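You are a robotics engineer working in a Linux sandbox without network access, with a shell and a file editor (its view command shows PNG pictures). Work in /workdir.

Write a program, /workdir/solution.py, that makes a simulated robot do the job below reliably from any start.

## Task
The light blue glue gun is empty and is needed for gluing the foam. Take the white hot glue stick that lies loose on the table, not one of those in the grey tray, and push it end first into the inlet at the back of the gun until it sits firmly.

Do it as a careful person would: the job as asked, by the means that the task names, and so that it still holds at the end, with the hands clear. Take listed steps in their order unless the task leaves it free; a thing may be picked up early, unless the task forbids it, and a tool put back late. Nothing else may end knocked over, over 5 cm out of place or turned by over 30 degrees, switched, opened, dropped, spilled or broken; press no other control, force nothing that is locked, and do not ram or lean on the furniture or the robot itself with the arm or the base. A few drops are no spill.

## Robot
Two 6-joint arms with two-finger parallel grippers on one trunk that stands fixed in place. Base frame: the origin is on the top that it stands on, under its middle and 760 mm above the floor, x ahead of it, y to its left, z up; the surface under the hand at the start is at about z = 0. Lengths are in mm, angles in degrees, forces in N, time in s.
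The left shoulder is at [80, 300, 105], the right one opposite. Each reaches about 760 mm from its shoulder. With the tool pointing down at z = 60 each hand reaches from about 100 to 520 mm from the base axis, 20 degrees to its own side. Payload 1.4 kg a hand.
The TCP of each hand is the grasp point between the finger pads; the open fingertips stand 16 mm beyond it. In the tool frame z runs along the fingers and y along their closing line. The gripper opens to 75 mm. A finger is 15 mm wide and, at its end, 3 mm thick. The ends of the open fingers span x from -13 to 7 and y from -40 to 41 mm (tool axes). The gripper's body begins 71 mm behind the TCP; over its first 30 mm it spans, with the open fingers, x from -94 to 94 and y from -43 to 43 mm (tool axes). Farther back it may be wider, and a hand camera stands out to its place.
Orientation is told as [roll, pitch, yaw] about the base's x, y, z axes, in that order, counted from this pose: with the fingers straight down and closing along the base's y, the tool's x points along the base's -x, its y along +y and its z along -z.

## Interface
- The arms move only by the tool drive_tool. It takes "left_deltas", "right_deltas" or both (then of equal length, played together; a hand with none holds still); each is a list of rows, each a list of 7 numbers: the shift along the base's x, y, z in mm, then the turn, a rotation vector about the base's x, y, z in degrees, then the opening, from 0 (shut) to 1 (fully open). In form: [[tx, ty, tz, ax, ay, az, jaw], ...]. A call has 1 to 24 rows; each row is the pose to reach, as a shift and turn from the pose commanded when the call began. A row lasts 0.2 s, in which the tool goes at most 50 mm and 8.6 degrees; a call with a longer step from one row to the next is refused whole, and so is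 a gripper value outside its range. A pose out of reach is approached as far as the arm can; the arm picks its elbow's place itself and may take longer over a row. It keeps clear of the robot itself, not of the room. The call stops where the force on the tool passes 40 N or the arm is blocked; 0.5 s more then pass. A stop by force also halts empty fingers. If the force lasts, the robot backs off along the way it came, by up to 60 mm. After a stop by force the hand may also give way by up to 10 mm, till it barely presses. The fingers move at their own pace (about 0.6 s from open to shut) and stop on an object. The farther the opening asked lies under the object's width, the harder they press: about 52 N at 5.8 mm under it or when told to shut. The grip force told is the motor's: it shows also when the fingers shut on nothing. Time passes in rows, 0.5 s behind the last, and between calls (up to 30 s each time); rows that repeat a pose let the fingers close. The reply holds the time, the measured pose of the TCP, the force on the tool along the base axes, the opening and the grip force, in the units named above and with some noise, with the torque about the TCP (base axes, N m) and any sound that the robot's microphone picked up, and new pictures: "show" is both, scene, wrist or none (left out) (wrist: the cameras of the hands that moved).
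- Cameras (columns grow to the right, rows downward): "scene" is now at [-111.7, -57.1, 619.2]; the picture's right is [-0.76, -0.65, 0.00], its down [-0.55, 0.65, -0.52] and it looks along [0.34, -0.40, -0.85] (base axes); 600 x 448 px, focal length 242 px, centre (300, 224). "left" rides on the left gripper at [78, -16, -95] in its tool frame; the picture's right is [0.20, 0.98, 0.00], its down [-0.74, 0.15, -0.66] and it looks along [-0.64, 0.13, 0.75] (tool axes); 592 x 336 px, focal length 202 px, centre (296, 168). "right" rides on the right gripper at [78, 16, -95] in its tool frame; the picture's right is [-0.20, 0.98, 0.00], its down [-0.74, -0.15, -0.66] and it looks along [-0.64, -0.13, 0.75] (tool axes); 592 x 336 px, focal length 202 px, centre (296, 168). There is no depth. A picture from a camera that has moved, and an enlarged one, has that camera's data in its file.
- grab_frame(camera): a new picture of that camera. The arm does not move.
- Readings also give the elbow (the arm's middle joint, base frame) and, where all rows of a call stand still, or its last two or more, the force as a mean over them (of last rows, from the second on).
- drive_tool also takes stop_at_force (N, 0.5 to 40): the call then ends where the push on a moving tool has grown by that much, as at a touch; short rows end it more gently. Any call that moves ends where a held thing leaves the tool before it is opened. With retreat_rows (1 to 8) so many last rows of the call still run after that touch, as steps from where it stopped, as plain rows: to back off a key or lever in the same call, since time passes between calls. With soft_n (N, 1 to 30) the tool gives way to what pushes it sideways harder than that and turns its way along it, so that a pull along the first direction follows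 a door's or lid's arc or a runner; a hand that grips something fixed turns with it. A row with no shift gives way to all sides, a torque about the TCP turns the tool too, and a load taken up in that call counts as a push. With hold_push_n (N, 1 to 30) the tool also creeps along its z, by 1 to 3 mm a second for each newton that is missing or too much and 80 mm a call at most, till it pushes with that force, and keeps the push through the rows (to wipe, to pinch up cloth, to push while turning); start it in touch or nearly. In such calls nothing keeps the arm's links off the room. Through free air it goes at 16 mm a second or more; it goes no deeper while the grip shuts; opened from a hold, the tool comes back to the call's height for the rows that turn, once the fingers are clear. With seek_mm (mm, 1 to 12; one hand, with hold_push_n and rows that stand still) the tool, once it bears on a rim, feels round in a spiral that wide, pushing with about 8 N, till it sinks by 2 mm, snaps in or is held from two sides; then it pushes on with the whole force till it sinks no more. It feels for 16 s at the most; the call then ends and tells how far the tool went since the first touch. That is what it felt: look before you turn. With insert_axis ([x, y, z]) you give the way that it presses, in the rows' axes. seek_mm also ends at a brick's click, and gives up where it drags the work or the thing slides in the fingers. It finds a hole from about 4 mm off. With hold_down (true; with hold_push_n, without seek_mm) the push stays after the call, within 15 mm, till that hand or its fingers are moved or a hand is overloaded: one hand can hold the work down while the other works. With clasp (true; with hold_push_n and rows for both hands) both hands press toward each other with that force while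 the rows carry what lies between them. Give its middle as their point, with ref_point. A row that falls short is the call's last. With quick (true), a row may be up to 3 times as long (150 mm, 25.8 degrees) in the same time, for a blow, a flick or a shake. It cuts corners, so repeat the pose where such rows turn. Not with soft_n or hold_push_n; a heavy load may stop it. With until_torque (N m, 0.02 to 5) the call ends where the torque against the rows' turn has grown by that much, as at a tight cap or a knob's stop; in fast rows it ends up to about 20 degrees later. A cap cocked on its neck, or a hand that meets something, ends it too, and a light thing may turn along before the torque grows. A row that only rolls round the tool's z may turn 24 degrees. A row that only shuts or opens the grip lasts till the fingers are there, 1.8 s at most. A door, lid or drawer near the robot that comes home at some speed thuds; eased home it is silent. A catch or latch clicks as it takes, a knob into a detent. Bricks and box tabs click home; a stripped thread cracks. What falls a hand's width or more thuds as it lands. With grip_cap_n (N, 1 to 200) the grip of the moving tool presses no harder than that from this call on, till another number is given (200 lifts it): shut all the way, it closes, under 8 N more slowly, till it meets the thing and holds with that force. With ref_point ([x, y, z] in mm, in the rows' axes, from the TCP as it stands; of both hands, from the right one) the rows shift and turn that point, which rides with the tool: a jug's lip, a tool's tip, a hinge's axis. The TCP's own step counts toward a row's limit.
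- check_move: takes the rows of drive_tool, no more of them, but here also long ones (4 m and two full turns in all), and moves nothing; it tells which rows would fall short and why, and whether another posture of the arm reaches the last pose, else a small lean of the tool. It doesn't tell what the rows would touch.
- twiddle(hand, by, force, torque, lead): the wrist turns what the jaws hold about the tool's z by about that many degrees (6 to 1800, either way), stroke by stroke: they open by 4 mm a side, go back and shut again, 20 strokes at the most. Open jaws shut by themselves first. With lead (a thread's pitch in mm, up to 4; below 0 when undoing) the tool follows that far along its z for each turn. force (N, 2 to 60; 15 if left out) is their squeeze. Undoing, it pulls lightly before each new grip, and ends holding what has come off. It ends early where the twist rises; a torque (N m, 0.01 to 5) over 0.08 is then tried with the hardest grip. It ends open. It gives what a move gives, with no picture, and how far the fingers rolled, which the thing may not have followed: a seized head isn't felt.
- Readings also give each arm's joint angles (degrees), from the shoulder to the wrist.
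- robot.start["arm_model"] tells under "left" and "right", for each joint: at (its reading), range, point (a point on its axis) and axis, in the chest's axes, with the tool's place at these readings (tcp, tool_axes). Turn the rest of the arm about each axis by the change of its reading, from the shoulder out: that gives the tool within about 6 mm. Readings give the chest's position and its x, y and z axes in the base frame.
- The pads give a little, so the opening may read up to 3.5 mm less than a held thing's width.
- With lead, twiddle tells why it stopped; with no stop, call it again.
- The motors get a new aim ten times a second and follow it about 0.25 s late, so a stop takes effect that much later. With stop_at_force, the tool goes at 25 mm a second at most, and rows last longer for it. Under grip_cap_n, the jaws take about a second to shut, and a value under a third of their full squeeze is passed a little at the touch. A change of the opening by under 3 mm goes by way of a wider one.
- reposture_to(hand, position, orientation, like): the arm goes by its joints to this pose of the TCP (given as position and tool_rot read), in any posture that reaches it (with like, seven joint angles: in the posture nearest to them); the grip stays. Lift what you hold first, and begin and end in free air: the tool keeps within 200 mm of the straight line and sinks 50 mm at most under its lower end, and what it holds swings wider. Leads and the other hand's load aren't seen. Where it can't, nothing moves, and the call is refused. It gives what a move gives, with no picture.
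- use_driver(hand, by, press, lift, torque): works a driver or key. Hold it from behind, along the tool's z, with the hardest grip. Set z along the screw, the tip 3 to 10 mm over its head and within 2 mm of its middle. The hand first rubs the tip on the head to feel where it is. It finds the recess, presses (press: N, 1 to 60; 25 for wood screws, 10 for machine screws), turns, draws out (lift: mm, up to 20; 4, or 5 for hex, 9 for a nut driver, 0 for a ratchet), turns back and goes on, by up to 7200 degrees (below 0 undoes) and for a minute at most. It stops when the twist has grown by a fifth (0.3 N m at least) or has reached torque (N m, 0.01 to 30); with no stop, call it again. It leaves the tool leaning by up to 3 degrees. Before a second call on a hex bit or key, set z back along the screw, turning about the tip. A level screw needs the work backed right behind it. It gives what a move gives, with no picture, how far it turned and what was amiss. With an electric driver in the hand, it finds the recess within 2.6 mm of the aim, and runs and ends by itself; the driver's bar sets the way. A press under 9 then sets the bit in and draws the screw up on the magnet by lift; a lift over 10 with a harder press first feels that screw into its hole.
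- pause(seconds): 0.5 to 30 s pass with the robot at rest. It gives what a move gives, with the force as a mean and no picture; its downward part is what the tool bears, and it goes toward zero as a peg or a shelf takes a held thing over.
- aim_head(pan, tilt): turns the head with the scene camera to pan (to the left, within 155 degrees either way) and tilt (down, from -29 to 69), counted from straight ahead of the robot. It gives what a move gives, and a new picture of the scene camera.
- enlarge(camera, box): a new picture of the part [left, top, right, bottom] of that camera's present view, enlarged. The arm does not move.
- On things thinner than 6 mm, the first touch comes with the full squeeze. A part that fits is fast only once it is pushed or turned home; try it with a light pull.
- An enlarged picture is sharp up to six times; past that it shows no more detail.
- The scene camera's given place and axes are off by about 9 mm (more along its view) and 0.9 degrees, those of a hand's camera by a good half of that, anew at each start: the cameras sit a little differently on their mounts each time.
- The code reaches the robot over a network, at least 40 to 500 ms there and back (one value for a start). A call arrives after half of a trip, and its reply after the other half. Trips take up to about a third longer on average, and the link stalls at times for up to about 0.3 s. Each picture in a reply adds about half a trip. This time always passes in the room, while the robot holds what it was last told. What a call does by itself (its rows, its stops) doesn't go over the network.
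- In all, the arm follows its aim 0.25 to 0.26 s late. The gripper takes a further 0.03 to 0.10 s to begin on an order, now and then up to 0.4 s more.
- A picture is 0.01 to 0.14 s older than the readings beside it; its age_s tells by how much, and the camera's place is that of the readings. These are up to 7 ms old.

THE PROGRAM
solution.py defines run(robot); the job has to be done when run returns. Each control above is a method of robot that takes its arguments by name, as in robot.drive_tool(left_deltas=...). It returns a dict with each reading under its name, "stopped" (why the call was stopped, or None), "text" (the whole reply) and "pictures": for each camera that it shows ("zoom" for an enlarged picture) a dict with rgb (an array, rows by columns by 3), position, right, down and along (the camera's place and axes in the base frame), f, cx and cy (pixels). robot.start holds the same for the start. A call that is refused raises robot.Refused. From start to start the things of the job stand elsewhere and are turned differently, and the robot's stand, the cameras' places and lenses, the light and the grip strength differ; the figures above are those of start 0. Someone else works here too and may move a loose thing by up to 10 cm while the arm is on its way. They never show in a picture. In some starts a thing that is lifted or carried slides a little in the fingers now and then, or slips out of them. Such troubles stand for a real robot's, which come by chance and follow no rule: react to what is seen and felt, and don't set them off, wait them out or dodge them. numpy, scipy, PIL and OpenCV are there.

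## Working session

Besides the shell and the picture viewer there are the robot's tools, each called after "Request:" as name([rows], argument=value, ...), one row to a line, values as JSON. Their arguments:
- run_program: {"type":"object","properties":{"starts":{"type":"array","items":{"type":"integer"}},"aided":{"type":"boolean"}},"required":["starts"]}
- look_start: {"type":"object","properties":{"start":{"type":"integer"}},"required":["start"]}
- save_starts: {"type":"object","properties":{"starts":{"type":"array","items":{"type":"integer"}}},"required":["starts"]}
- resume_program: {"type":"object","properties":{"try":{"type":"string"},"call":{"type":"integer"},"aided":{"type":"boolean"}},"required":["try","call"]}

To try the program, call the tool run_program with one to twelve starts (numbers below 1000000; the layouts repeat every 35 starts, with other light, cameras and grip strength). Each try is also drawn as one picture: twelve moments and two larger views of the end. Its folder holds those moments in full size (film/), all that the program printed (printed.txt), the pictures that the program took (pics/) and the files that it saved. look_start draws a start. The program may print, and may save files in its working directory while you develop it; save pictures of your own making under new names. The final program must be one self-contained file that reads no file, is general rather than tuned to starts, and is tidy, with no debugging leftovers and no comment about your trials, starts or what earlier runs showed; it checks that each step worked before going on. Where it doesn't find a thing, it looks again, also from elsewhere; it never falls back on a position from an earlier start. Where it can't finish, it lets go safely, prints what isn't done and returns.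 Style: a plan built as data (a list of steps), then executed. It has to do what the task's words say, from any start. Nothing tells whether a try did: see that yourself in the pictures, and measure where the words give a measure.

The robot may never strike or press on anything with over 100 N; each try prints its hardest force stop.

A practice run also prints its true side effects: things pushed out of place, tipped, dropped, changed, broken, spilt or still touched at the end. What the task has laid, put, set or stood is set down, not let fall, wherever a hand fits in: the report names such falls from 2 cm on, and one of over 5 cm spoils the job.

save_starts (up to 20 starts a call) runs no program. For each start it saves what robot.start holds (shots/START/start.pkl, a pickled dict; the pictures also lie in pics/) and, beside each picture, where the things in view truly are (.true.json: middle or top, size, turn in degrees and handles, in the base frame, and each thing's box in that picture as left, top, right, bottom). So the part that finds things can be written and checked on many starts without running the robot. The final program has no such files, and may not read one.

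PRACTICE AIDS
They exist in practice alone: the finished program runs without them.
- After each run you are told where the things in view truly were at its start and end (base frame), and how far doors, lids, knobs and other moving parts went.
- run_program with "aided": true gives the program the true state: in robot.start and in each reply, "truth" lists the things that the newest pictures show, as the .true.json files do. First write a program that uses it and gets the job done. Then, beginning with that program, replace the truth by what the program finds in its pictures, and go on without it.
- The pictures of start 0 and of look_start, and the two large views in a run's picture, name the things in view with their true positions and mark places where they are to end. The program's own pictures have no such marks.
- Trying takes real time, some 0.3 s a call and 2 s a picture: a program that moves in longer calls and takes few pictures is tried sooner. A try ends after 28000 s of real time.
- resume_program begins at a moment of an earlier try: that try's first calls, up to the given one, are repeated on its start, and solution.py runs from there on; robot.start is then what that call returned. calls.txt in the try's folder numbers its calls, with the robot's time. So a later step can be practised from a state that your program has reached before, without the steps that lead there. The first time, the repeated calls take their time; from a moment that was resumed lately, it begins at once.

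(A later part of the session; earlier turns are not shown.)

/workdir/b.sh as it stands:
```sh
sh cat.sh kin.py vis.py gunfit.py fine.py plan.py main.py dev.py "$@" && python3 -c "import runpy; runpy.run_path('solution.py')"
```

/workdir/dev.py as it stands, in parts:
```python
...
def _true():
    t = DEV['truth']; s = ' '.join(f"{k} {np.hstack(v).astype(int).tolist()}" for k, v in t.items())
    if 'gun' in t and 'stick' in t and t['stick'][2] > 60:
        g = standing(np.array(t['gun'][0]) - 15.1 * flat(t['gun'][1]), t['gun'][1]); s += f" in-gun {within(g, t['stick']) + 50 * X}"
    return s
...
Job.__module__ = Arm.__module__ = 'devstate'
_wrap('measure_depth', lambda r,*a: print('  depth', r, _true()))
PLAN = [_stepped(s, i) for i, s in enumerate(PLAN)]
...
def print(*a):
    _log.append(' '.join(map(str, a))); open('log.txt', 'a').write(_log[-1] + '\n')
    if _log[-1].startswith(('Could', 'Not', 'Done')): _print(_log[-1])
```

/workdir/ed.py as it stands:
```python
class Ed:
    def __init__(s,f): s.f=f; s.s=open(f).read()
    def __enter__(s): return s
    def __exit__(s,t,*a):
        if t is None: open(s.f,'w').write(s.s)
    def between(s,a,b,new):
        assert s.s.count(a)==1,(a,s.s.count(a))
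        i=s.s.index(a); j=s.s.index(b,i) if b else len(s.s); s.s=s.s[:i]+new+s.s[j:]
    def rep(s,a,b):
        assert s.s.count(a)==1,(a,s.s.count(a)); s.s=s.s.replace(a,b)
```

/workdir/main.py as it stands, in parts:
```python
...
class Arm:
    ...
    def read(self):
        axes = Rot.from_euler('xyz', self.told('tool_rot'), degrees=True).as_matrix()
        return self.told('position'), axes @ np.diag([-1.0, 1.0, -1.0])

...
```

```bash
cd /workdir && sh b.sh && cat > sm.py <<'E'
import sys,glob,re
# usage: sm.py RUNPREFIX : one line per try
for d in sorted(glob.glob(f'runs/{sys.argv[1]}*'),key=lambda d:(d[:8],int(d.split('start')[1]))):
    try: L=open(d+'/log.txt').read().split('\n')
    except Exception: print(d,'no log'); continue
    n=int(d.split('start')[1]); g=lambda w:[l for l in L if l.strip().startswith(w)]
    pk=[re.sub(r"[\[\]',]|\.0","",l.split('pick')[1]).strip() for l in g('pick')]
    cr=[re.findall(r'-?[\d.]+',l)[0] for l in g('creep')]
    guns=re.findall(r'gun \[(\d+), (-?\d+), \d+, (-?\d+)',' '.join(L)); mv=''
    if guns: a,b=[[int(v) for v in guns[k]] for k in (0,-1)]; mv=f'gun moved {((a[0]-b[0])**2+(a[1]-b[1])**2)**.5:.0f} turn {(b[2]-a[2]+180)%360-180}'
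    dp=[l.strip()[6:].split(' gun')[0].split(' stick')[0].replace('np.float64','')[:14] for l in g('depth')]
    ing=re.findall(r'in-gun \[([^\]]*)\]',' '.join(L)); t=re.findall(r'call (\d+), t ([\d.]+), real (\d+)',' '.join(L))
    print(d[5:],f'L{n%35}','pick',pk,'creep',' '.join(cr),mv,'depth',dp,'true',ing[-1].split() if ing else None,'calls/t/real',*t[-1], '|', L[-2][:9])
    for l in g('Could')+g('Traceback'): print('      ',l[10:120])
E
python3 - <<'E'
from ed import Ed
with Ed('/workdir/dev.py') as e:
    e.rep("print('  depth', r, _true())","print('  depth', int(r[0]), None if r[1] is None else round(float(r[1]),1), _true())")
E
sh b.sh
```

```text
(no output)
```

Request:
run_program(starts=[35,37,39,40], aided=true)

```text
start 35: the program ran to its end; ended at 257 s after 157 calls; force stops 1, the hardest at 43 N; side effects: none; picture: runs/026_start35/film.png
truly, at the start (base frame, mm): glue gun inlet top [288.0, -177.0, 69.0], turned -84.0 degrees; bamboo board middle [361.0, 284.0, 8.0], turned -97.0 degrees; glue gun cord middle [346.0, -352.0, 6.0]; card fence middle [300.0, 300.0, 16.0], turned -126.0 degrees; felt pen middle [301.0, 237.0, 21.0], turned -37.0 degrees; glue gun middle [282.0, -194.0, 53.0], turned 68.0 degrees; glue gun trigger middle [284.0, -187.0, 29.0], turned to -0.0 degrees (shut 0.0, open 24.0); glue gun plug middle [558.0, -370.0, 45.0], turned -90.0 degrees; long foam slab middle [565.0, 270.0, 11.0], turned -96.0 degrees; foam crumb middle [545.0, 398.0, 3.0], turned -25.0 degrees; pen cap middle [254.0, 174.0, 22.0], turned -37.0 degrees; foam crumb middle [508.0, 152.0, 3.0], turned -75.0 degrees; pen cap middle [540.0, -167.0, 10.0], turned 179.0 degrees; pen cap middle [570.0, -171.0, 10.0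], turned 180.0 degrees; hot glue stick middle [430.0, -85.0, 7.0], turned -5.0 degrees; hot glue stick middle [446.0, -87.0, 7.0], turned -4.0 degrees
truly, at the end (base frame, mm): hot glue stick middle [280.0, -194.0, 97.0], turned 130.0 degrees; glue gun inlet top [295.0, -155.0, 69.0], turned -83.0 degrees; glue gun middle [289.0, -172.0, 53.0], turned 70.0 degrees; card fence middle [300.0, 300.0, 16.0], turned -126.0 degrees; felt pen middle [301.0, 237.0, 21.0], turned -37.0 degrees; pen cap middle [254.0, 174.0, 22.0], turned -37.0 degrees; glue gun trigger middle [292.0, -165.0, 29.0], turned to -0.0 degrees (shut 0.0, open 24.0); bamboo board middle [361.0, 284.0, 8.0], turned -97.0 degrees; glue gun cord middle [348.0, -347.0, 6.0]; wire stand middle [311.0, -113.0, 9.0], turned to -0.0 degrees (shut 0.0, open 125.0); ruler middle [212.0, -90.0, 1.0], turned -87.0 degrees
truly, parts that move: glue gun trigger turns from 0 (shut) to 24 (open) degrees: -0 at the start, -0 to -0 on the way, -0 at the end; socket switch turns from -11 (shut) to 11 (open) degrees: -11 at the start, -11 to -11 on the way, -11 at the end; wire stand turns from 0 (shut) to 125 (open) degrees: -0 at the start, -0 to 0.1 on the way, -0 at the end
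Could not take hold of gun and stick: the left arm found no free way.
Could not check that it sits firmly: it is not seen at its full depth.
Done: the stick sits firmly in the gun.

start 37: the program ran to its end; ended at 212 s after 139 calls; force stops 0; side effects: none; picture: runs/026_start37/film.png
truly, at the start (base frame, mm): hot glue stick middle [439.0, -281.0, 4.0], turned -95.0 degrees; glue gun inlet top [268.0, -179.0, 71.0], turned 75.0 degrees; glue gun plug middle [508.0, -320.0, 45.0], turned -90.0 degrees; glue gun cord middle [327.0, -259.0, 7.0]; bamboo board middle [311.0, 334.0, 8.0], turned -97.0 degrees; long foam slab middle [515.0, 320.0, 11.0], turned -96.0 degrees; foam crumb middle [458.0, 202.0, 3.0], turned -75.0 degrees; felt pen middle [251.0, 287.0, 21.0], turned -37.0 degrees; glue gun middle [280.0, -165.0, 55.0], turned -126.0 degrees; card fence middle [250.0, 350.0, 16.0], turned -126.0 degrees; socket switch middle [587.0, -320.0, 38.0], turned to -11.0 degrees (shut -11.0, open 11.0); foam crumb middle [495.0, 448.0, 3.0], turned -25.0 degrees; small foam block middle [488.0, 135.0, 11.0], turned -81.0 degrees; pen cap middle [490.0, -117.0, 10.0], turned 179.0 degrees; pen cap middle [204.0, 224.0, 22.0], turned -37.0 degrees; card offcut middle [388.0, 95.0, 0.0], turned -70.0 degrees
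truly, at the end (base frame, mm): hot glue stick middle [296.0, -151.0, 98.0], turned 118.0 degrees; glue gun inlet top [271.0, -186.0, 71.0], turned 82.0 degrees; glue gun middle [282.0, -171.0, 55.0], turned -126.0 degrees; felt pen middle [251.0, 287.0, 21.0], turned -37.0 degrees; pen cap middle [204.0, 224.0, 22.0], turned -37.0 degrees; card fence middle [250.0, 350.0, 16.0], turned -126.0 degrees; wire stand middle [244.0, -223.0, 12.0], turned to -0.0 degrees (shut 0.0, open 125.0); glue gun trigger middle [277.0, -178.0, 31.0], turned to -0.0 degrees (shut 0.0, open 24.0); bamboo board middle [311.0, 334.0, 8.0], turned -97.0 degrees; glue gun cord middle [332.0, -254.0, 8.0]; glue gun plug middle [508.0, -320.0, 45.0], turned -90.0 degrees; ruler middle [162.0, -40.0, 1.0], turned -87.0 degrees; drip tile middle [280.0, 25.0, 3.0], turned -107.0 degrees
truly, parts that move: socket switch turns from -11 (shut) to 11 (open) degrees: -11 at the start, -11 to -11 on the way, -11 at the end; wire stand turns from 0 (shut) to 125 (open) degrees: -0 at the start, -0 to -0 on the way, -0 at the end; glue gun trigger turns from 0 (shut) to 24 (open) degrees: -0 at the start, -0 to -0 on the way, -0 at the end
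Could not take hold of gun and stick: the left hand fell short.
Done: the stick sits firmly in the gun.

start 39: the program ran to its end; ended at 201 s after 125 calls; force stops 0; side effects: none; picture: runs/026_start39/film.png
truly, at the start (base frame, mm): hot glue stick middle [159.0, -137.0, 4.0], turned -71.0 degrees; glue gun inlet top [347.0, -174.0, 71.0], turned -81.0 degrees; bamboo board middle [361.0, 284.0, 8.0], turned -97.0 degrees; glue gun middle [342.0, -192.0, 55.0], turned 73.0 degrees; glue gun cord middle [350.0, -341.0, 7.0]; card fence middle [300.0, 300.0, 16.0], turned -126.0 degrees; glue gun trigger middle [344.0, -185.0, 31.0], turned to -0.0 degrees (shut 0.0, open 24.0); felt pen middle [301.0, 237.0, 21.0], turned -37.0 degrees; glue gun plug middle [558.0, -370.0, 45.0], turned -90.0 degrees; long foam slab middle [565.0, 270.0, 11.0], turned -96.0 degrees; wire stand middle [360.0, -133.0, 9.0], turned to -0.0 degrees (shut 0.0, open 125.0); foam crumb middle [545.0, 398.0, 3.0], turned -25.0 degrees; pen cap middle [254.0, 174.0, 22.0], turned -37.0 degrees; foam crumb middle [508.0, 152.0, 3.0], turned -75.0 degrees; pen cap middle [540.0, -167.0, 10.0], turned 179.0 degrees; pen cap middle [570.0, -171.0, 10.0], turned 180.0 degrees
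truly, at the end (base frame, mm): hot glue stick middle [337.0, -213.0, 100.0], turned 135.0 degrees; glue gun inlet top [348.0, -175.0, 70.0], turned -80.0 degrees; glue gun middle [343.0, -193.0, 55.0], turned 73.0 degrees; card fence middle [300.0, 300.0, 16.0], turned -126.0 degrees; felt pen middle [301.0, 237.0, 21.0], turned -37.0 degrees; pen cap middle [254.0, 174.0, 22.0], turned -37.0 degrees; glue gun trigger middle [345.0, -186.0, 31.0], turned to -0.0 degrees (shut 0.0, open 24.0); bamboo board middle [361.0, 284.0, 8.0], turned -97.0 degrees; glue gun cord middle [350.0, -339.0, 7.0]; ruler middle [212.0, -90.0, 1.0], turned -87.0 degrees; wire stand middle [361.0, -134.0, 9.0], turned to -0.0 degrees (shut 0.0, open 125.0)
truly, parts that move: glue gun trigger turns from 0 (shut) to 24 (open) degrees: -0 at the start, -0 to -0 on the way, -0 at the end; wire stand turns from 0 (shut) to 125 (open) degrees: -0 at the start, -0 to -0 on the way, -0 at the end; socket switch turns from -11 (shut) to 11 (open) degrees: -11 at the start, -11 to -11 on the way, -11 at the end
Done: the stick sits firmly in the gun.

start 40: the program ran to its end; ended at 318 s after 186 calls; force stops 0; side effects: none; picture: runs/026_start40/film.png
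truly, at the start (base frame, mm): hot glue stick middle [493.0, -282.0, 4.0], turned 125.0 degrees; glue gun inlet top [299.0, -304.0, 70.0], turned 114.0 degrees; glue gun middle [299.0, -286.0, 55.0], turned -89.0 degrees; glue gun trigger middle [301.0, -294.0, 31.0], turned to -0.0 degrees (shut 0.0, open 24.0); bamboo board middle [361.0, 234.0, 8.0], turned -97.0 degrees; glue gun cord middle [349.0, -362.0, 7.0]; card fence middle [300.0, 250.0, 16.0], turned -126.0 degrees; wire stand middle [304.0, -349.0, 11.0], turned to -0.0 degrees (shut 0.0, open 125.0); felt pen middle [301.0, 187.0, 21.0], turned -37.0 degrees; pen cap middle [540.0, -217.0, 10.0], turned 179.0 degrees; foam crumb middle [545.0, 348.0, 3.0], turned -25.0 degrees; hot glue stick middle [430.0, -135.0, 7.0], turned -5.0 degrees; hot glue stick middle [446.0, -137.0, 7.0], turned -4.0 degrees; glue stick tray middle [455.0, -135.0, 8.0], turned -94.0 degrees; hot glue stick middle [462.0, -135.0, 7.0], turned -3.0 degrees; hot glue stick middle [478.0, -137.0, 7.0], turned -5.0 degrees
truly, at the end (base frame, mm): hot glue stick middle [295.0, -264.0, 98.0], turned 112.0 degrees; glue gun inlet top [298.0, -307.0, 70.0], turned 114.0 degrees; glue gun middle [299.0, -289.0, 55.0], turned -89.0 degrees; glue gun trigger middle [301.0, -297.0, 31.0], turned to -0.0 degrees (shut 0.0, open 24.0); wire stand middle [303.0, -352.0, 11.0], turned to -0.0 degrees (shut 0.0, open 125.0); glue gun cord middle [349.0, -363.0, 7.0]; ruler middle [212.0, -140.0, 1.0], turned -87.0 degrees; drip tile middle [330.0, -75.0, 3.0], turned -107.0 degrees; glue stick tray middle [455.0, -135.0, 8.0], turned -94.0 degrees; glue gun plug middle [558.0, -420.0, 45.0], turned -90.0 degrees; pen cap middle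 [540.0, -217.0, 10.0], turned 179.0 degrees; pen cap middle [570.0, -221.0, 10.0], turned 180.0 degrees; card offcut middle [466.0, -14.0, 0.0], turned 70.0 degrees; felt pen middle [541.0, -159.0, 9.0], turned 179.0 degrees; pen cap middle [600.0, -217.0, 10.0], turned -180.0 degrees; felt pen middle [570.0, -164.0, 9.0], turned 180.0 degrees
truly, parts that move: glue gun trigger turns from 0 (shut) to 24 (open) degrees: -0 at the start, -0 to -0 on the way, -0 at the end; wire stand turns from 0 (shut) to 125 (open) degrees: -0 at the start, -0 to 0.1 on the way, -0 at the end; socket switch turns from -11 (shut) to 11 (open) degrees: -11 at the start, -11 to -11 on the way, -11 at the end
Could not line it up with the inlet: the left arm found no free way.
Could not line it up with the inlet: the left arm found no free way.
Could not line it up with the inlet: the left arm found no free way.
Could not bring the stick behind the inlet: it has to be taken anew.
Could not let go: the right arm found no free way.
Could not clear the view: the right arm found no free way.
Could not clear the view: the right arm found no free way.
Could not clear the view: the right arm found no free way.
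Could not clear the hands: the right arm found no free way.
Not done: the stick is in the inlet, but it was not seen pushed home.
```

```bash
cd /workdir; python3 sm.py 026; grep -A12 "== take hold" runs/026_start35/log.txt | head -24 | cut -c1-170; echo; grep -A14 "== take hold" runs/026_start37/log.txt | head -16 | cut -c1-170; echo;  grep -B2 "Could" runs/026_start40/log.txt | head -24| cut -c1-170
```

```text
026_start35 L0 pick ['1.2 left 1 0 62 0'] creep 10.9 27.1 gun moved 23 turn 2 depth ['1 39.0', '1 41.0'] true ['41.2', '0.9', '-2.7'] calls/t/real 156 256.7 300 | Done: the
       take hold of gun and stick: the left arm found no free way.
       check that it sits firmly: it is not seen at its full depth.
026_start37 L2 pick ['0 right 0 0 68 0'] creep 9.8 26.4 gun moved 6 turn 0 depth ['1 40.8'] true ['40.1', '-0.4', '-2.2'] calls/t/real 138 211.1 262 | Done: the
       take hold of gun and stick: the left hand fell short.
026_start39 L4 pick ['0.2 right 0 10 68 0'] creep 10.1 26.2 gun moved 1 turn 0 depth ['1 41.4'] true ['41.8', '-0.1', '1.5'] calls/t/real 124 200.3 240 | Done: the
026_start40 L5 pick ['0.2 right 1 0 68 0', '0.4 right 1 22 74 -8'] creep 10.1 26.1 gun moved 3 turn 0 depth [] true ['39.6', '-3.6', '-2.6'] calls/t/real 186 318.2 395 | Not done:
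       line it up with the inlet: the left arm found no free way.
       line it up with the inlet: the left arm found no free way.
       line it up with the inlet: the left arm found no free way.
       bring the stick behind the inlet: it has to be taken anew.
       let go: the right arm found no free way.
       clear the view: the right arm found no free way.
       clear the view: the right arm found no free way.
       clear the view: the right arm found no free way.
       clear the hands: the right arm found no free way.
== take hold of gun and stick (call 81, t 108.2, real 116) gun [281, -193, 53, 68, 0] stick [268, -224, 103] in-gun [29.7  0.4 -3.6]
    team 1.1 left [ 70.   0. 180.] [ 70. -20.]
    way left [-88.  29.  97. -11.  51.  32.] [-58.  26.  74.  49. -21.   8.] None
Could not take hold of gun and stick: the left arm found no free way.
== clear the view (call 81, t 108.2, real 118) gun [281, -193, 53, 68, 0] stick [268, -224, 103] in-gun [29.7  0.4 -3.6]
    way right [   5.  -24.  101.   73.   25. -107.] [  0. -35.  80.  85.   0.   0.] 13
    way left [-88.  29.  97. -11.  52.  32.] [  0. -35.  80.  85.   0.   0.] 41
== find the glue gun (call 84, t 122.2, real 127) gun [281, -193, 53, 68, 0] stick [268, -224, 103] in-gun [29.7  0.4 -3.6]
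    standing 0.87 [ 262.  -193.1   94. ] 68
    #36 gun share 0.84 shift [ 12.6  -6.3 -18.3] turn [1.3 0.7 0.5]
== take hold of gun and stick (call 87, t 123.5, real 131) gun [281, -193, 53, 68, 0] stick [268, -224, 103] in-gun [29.7  0.4 -3.6]
    team 1.1 left [ 70.   0. 180.] [ 70. -20.]
    way left [  1. -35.  80.  85.  -1.   1.] [-59.  22.  82.  44. -20.   6.] 24
    #37 gun share 0.77 shift [ 11.5 -16.2   8.9] turn [-1.2 -1.  -2.5]
    bias left [-15.1  14.7  -6.6] [1.2 1.  2.5]
    way left [-59.  23.  82.  44. -20.   6.] [-53.  36.  63.  61. -31.  56.] 8
    #38 gun share 0.81 shift [-1.4 -2.6 -0.6] turn [ 0.6 -0.3  0. ]
    bias left [-13.6  17.5  -7.2] [0.5 1.4 2.5]
    grip left 0 26.8 at [ 284.1 -137.4   57.9]
    way right [  1. -35.  80.  85.   0.  -0.] [-36. -32. 125.  76.  37.  69.] 19
    #39 gun share 0.60 shift [ 10.4 -10.5  -2.8] turn [ 0.8  0.8 -2.1]
    bias right [-9.1 11.3  3.6] [-0.8 -0.8  2.1]
    way right [-37. -33. 126.  76.  37.  69.] [-35. -26. 128.  80.  36.  61.] 3
--

== take hold of gun and stick (call 81, t 105.5, real 124) stick [295, -136, 104] gun [280, -166, 55, -126, 5] in-gun [29.6 -5.5 -2.5]
    team 1.6 right [ 45.   0. 180.] [ 30. 120.]
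    way right [ 17. -10. 108.  60.  35. -38.] [ 33. -46. 135.  41.  -1.  32.] 15
    #34 gun share 0.82 shift [-6.7  6.   8. ] turn [ 0.  -1.4 -0.5]
    bias right [ -5.4 -17.3 -15.6] [1.  6.9 3.7]
    way right [ 33. -46. 135.  41.  -1.  32.] [ 24. -43. 135.  51.  13. -27.] 9
    #35 gun share 0.77 shift [ 2.3 -3.9 -3.3] turn [-1.5  0.8  0.1]
    bias right [ -8.2 -14.1 -14.6] [2.5 6.1 3.7]
    grip right 0 26.6 at [ 250.1 -186.9   73.9]
    way left [-40.  -4. 136. -12. -44. -70.] [ -38.   20.  147.  -78.  -39. -102.] 16
    #36 gun share 0.80 shift [-7.6  2.3  6.6] turn [-2.4 -1.3 -2.4]
    bias left [-13.9 -11.9  -5.7] [ 7.4 -1.4  3. ]
    way left [ -37.   20.  147.  -78.  -40. -102.] [-39.  24. 149. -87. -37. -55.] 6
    ! 96 ['left hand out of reach, approached as far as the arm can: row 1 (row 1: joint 4 at its end (1 is at the should']
    ! 97 ['left hand out of reach, approached as far as the arm can: row 1 (row 1: joint 4 at its end (1 is at the should']
--

    bias left [ -7.2 -20.7   8.2] [0.7 1.  1.6]
    way left [-88.  11.  93.  33.  37. -97.] [-42.  52.  51.  55. -47. -95.] None
Could not line it up with the inlet: the left arm found no free way.
--
    bias left [ -8.8 -22.    7.8] [0.8 0.8 1.7]
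    way left [-88.  12.  92.  33.  37. -96.] [-42.  52.  50.  56. -47. -95.] None
Could not line it up with the inlet: the left arm found no free way.
--
    bias left [ -9.8 -21.6   8.4] [0.7 0.9 1.5]
    way left [-88.  11.  93.  33.  36. -96.] [-42.  52.  50.  55. -47. -95.] None
Could not line it up with the inlet: the left arm found no free way.
--
    #14 gun share 0.93 shift [-3.3  3.   0.9] turn [-1.7 -3.3  0.3]
== bring the stick behind the inlet (call 72, t 140.3, real 167) stick [209, -300, 343] gun [299, -286, 55, -89, 4] in-gun [-74.1 -90.2 217.6]
Could not bring the stick behind the inlet: it has to be taken anew.
--
    grip right 48.9 48.6 at [ 294.2 -331.3   66.3]
    way right [-25.  -1. 109.  77.  13.  63.] [  0. -35.  80.  85.   0.   0.] None
Could not let go: the right arm found no free way.
== clear the view (call 186, t 318.2, real 393) stick [295, -264, 98] gun [299, -289, 55, -89, 4] in-gun [39.6 -3.6 -2.6]
    way right [-25.  -1. 109.  77.  13.  63.] [  0. -35.  80.  85.   0.   0.] None
Could not clear the view: the right arm found no free way.
== clear the view (call 186, t 318.2, real 394) stick [295, -264, 98] gun [299, -289, 55, -89, 4] in-gun [39.6 -3.6 -2.6]
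    way right [-25.  -1. 109.  77.  13.  63.] [  0. -35.  80.  85.   0.   0.] None
```

```bash
cd /workdir && grep -A75 "call 87," runs/026_start35/log.txt | tail -n 66 | grep -v -E "bias|way |share|sides" | cut -c1-170; echo; sed -n '/== take hold/,/Could not let/p' runs/026_start40/log.txt | grep -v -E "share|push \[" | cut -c1-170
```

```text
    grip right 0 5.6 at [ 248.  -234.1  128.9]
== push the stick home (call 109, t 164.6, real 178) gun [280, -193, 53, 68, 0] stick [267, -224, 103] in-gun [29.7  0.4 -3.6]
    push [-49.9  -1.1   4.1] F [-8.3 -0.8  1.8] H [71.1  0.3  6.8] 5.6
    push [-43.3  -1.5   4.9] F [-12.3  -0.2   3.9] H [73.5 -0.2  8.3] 5.6
    push [-37.7  -2.2   6.2] F [-22.7   0.3   6.8] H [76.6 -0.6 10.1] 5.6
    push [-31.8  -2.    6.5] F [-29.2   0.4   7.3] H [79.6 -0.6 12.2] 5.6
    push [-44.5   0.2   5.8] F [1.6 1.8 0.5] H [72.5  1.   8.3] 5.6
== let go (call 114, t 172.0, real 194) gun [279, -192, 55, 69, 1] stick [270, -214, 99] in-gun [40.1  0.5 -1. ]
    grip right 27.6 27.6 at [ 249.5 -225.3  124. ]
    grip left 48.6 48.8 at [ 284.  -134.8   58.1]
== check that it sits firmly (call 120, t 189.0, real 211) gun [279, -192, 53, 69, 0] stick [269, -215, 98] in-gun [39.6  1.1 -2.6]
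    end 0.95 -5.0
  depth 1 39.0 gun [279, -192, 53, 69, 0] stick [269, -215, 98] in-gun [39.6  1.1 -2.6]
Could not check that it sits firmly: it is not seen at its full depth.
== clear the view (call 121, t 189.0, real 213) gun [279, -192, 53, 69, 0] stick [269, -215, 98] in-gun [39.6  1.1 -2.6]
== find the glue gun (call 121, t 189.0, real 213) gun [279, -192, 53, 69, 0] stick [269, -215, 98] in-gun [39.6  1.1 -2.6]
    standing 0.86 [ 258.6 -192.5   94. ] 66
== take hold of gun and stick (call 124, t 191.0, real 220) gun [279, -192, 53, 69, 0] stick [269, -215, 98] in-gun [39.6  1.1 -2.6]
    team 1.1 left [ 70.   0. 180.] [ 70. -20.]
    grip left 0 26.8 at [ 282.4 -134.6   58.1]
    grip right 0 5.7 at [ 250.4 -224.6  120.7]
== push the stick home (call 144, t 231.0, real 269) gun [279, -191, 54, 69, 0] stick [269, -215, 98] in-gun [38.8  0.7 -3.2]
    push [-38.3  -1.7   3.8] F [-11.8   0.3   2.4] H [73.3  0.2  8.4] 5.7
    push [-32.1  -3.    5. ] F [-20.7   1.8   4.2] H [77.3 -0.1 10.7] 5.8
    push [-26.3  -3.6   7. ] F [-25.9   1.1   7.9] H [81.2 -0.  13.6] 5.8
    push [-19.4  -2.9   8.7] F [-29.4   1.9  10.3] H [86.2 -0.1 16.9] 5.8
    ! 149 ['stops so far: 1, the hardest at 43 N', 'stopped in row 2 (right hand): the force on the tool passed its limit at 43 N (the readings are from after the']
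    push [-19.7  -5.   14.4] F [-10.3   0.9   4.6] H [90.  -1.5 20.1] 5.8
    ! 150 ['stops so far: 1, the hardest at 43 N']
    push [-24.   -4.   12.7] F [1.7 1.5 2.5] H [88.2 -1.  19. ] 5.6
== let go (call 150, t 239.9, real 287) gun [288, -172, 54, 70, 1] stick [279, -193, 97] in-gun [42.   1.3 -2.1]
    ! 151 ['stops so far: 1, the hardest at 43 N']
    grip right 27.6 27.9 at [ 260.2 -206.   117.5]
    ! 152 ['stops so far: 1, the hardest at 43 N']
    ! 153 ['stops so far: 1, the hardest at 43 N']
    grip left 48.8 49.0 at [ 290.6 -117.1   57.4]
    ! 154 ['stops so far: 1, the hardest at 43 N']
    ! 155 ['stops so far: 1, the hardest at 43 N']
    ! 156 ['stops so far: 1, the hardest at 43 N']
== check that it sits firmly (call 156, t 256.7, real 300) gun [289, -172, 53, 70, 0] stick [280, -194, 97] in-gun [41.2  0.9 -2.7]
    end 0.92 -7.0
  depth 1 41.0 gun [289, -172, 53, 70, 0] stick [280, -194, 97] in-gun [41.2  0.9 -2.7]
Done: the stick sits firmly in the gun.

== take hold of gun and stick (call 154, t 259.7, real 314) stick [293, -248, 106] gun [299, -286, 55, -89, 4] in-gun [24.3 -5.3 -3.8]
    team 1.1 right [58.  22.5  0. ] [ 10. 100.]
    way right [ 16. -16. 106.  77.   9. -70.] [-15. -21. 117.  66.  12.  31.] 13
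    bias right [ -1.5 -15.7   3.6] [ 0.3  0.4 -1. ]
    way right [-14. -21. 118.  66.  12.  32.] [-25.  -1. 110.  77.  12.  63.] 9
    bias right [ -4.3 -18.4  -1.3] [-0.9  0.8 -1.3]
    grip right 0 26.9 at [ 292.4 -329.4   66.4]
    way left [ -42.   64.   37.   65.  -65. -106.] [-82.  13. 136. -56.  36. -98.] 41
    bias left [ -1.3 -16.6   8.4] [1.  2.6 2.2]
    way left [-82.  13. 136. -56.  36. -98.] [-86.  42. 111. -78.  70. -39.] 13
    grip left 0 5.8 at [ 284.7 -240.7  129.7]
== push the stick home (call 172, t 295.4, real 358) stick [291, -252, 103] gun [297, -284, 55, -89, 5] in-gun [31.  -5.4 -2.7]
== let go (call 182, t 311.3, real 386) stick [294, -264, 98] gun [299, -288, 55, -89, 4] in-gun [40.4 -4.6 -2. ]
    grip left 27.8 27.6 at [ 287.9 -250.1  119.6]
    ! 184 ['left hand out of reach, approached as far as the arm can: row 4 (row 4: the arm would meet the other arm; shor']
    grip right 48.9 48.6 at [ 294.2 -331.3   66.3]
    way right [-25.  -1. 109.  77.  13.  63.] [  0. -35.  80.  85.   0.   0.] None
Could not let go: the right arm found no free way.
```

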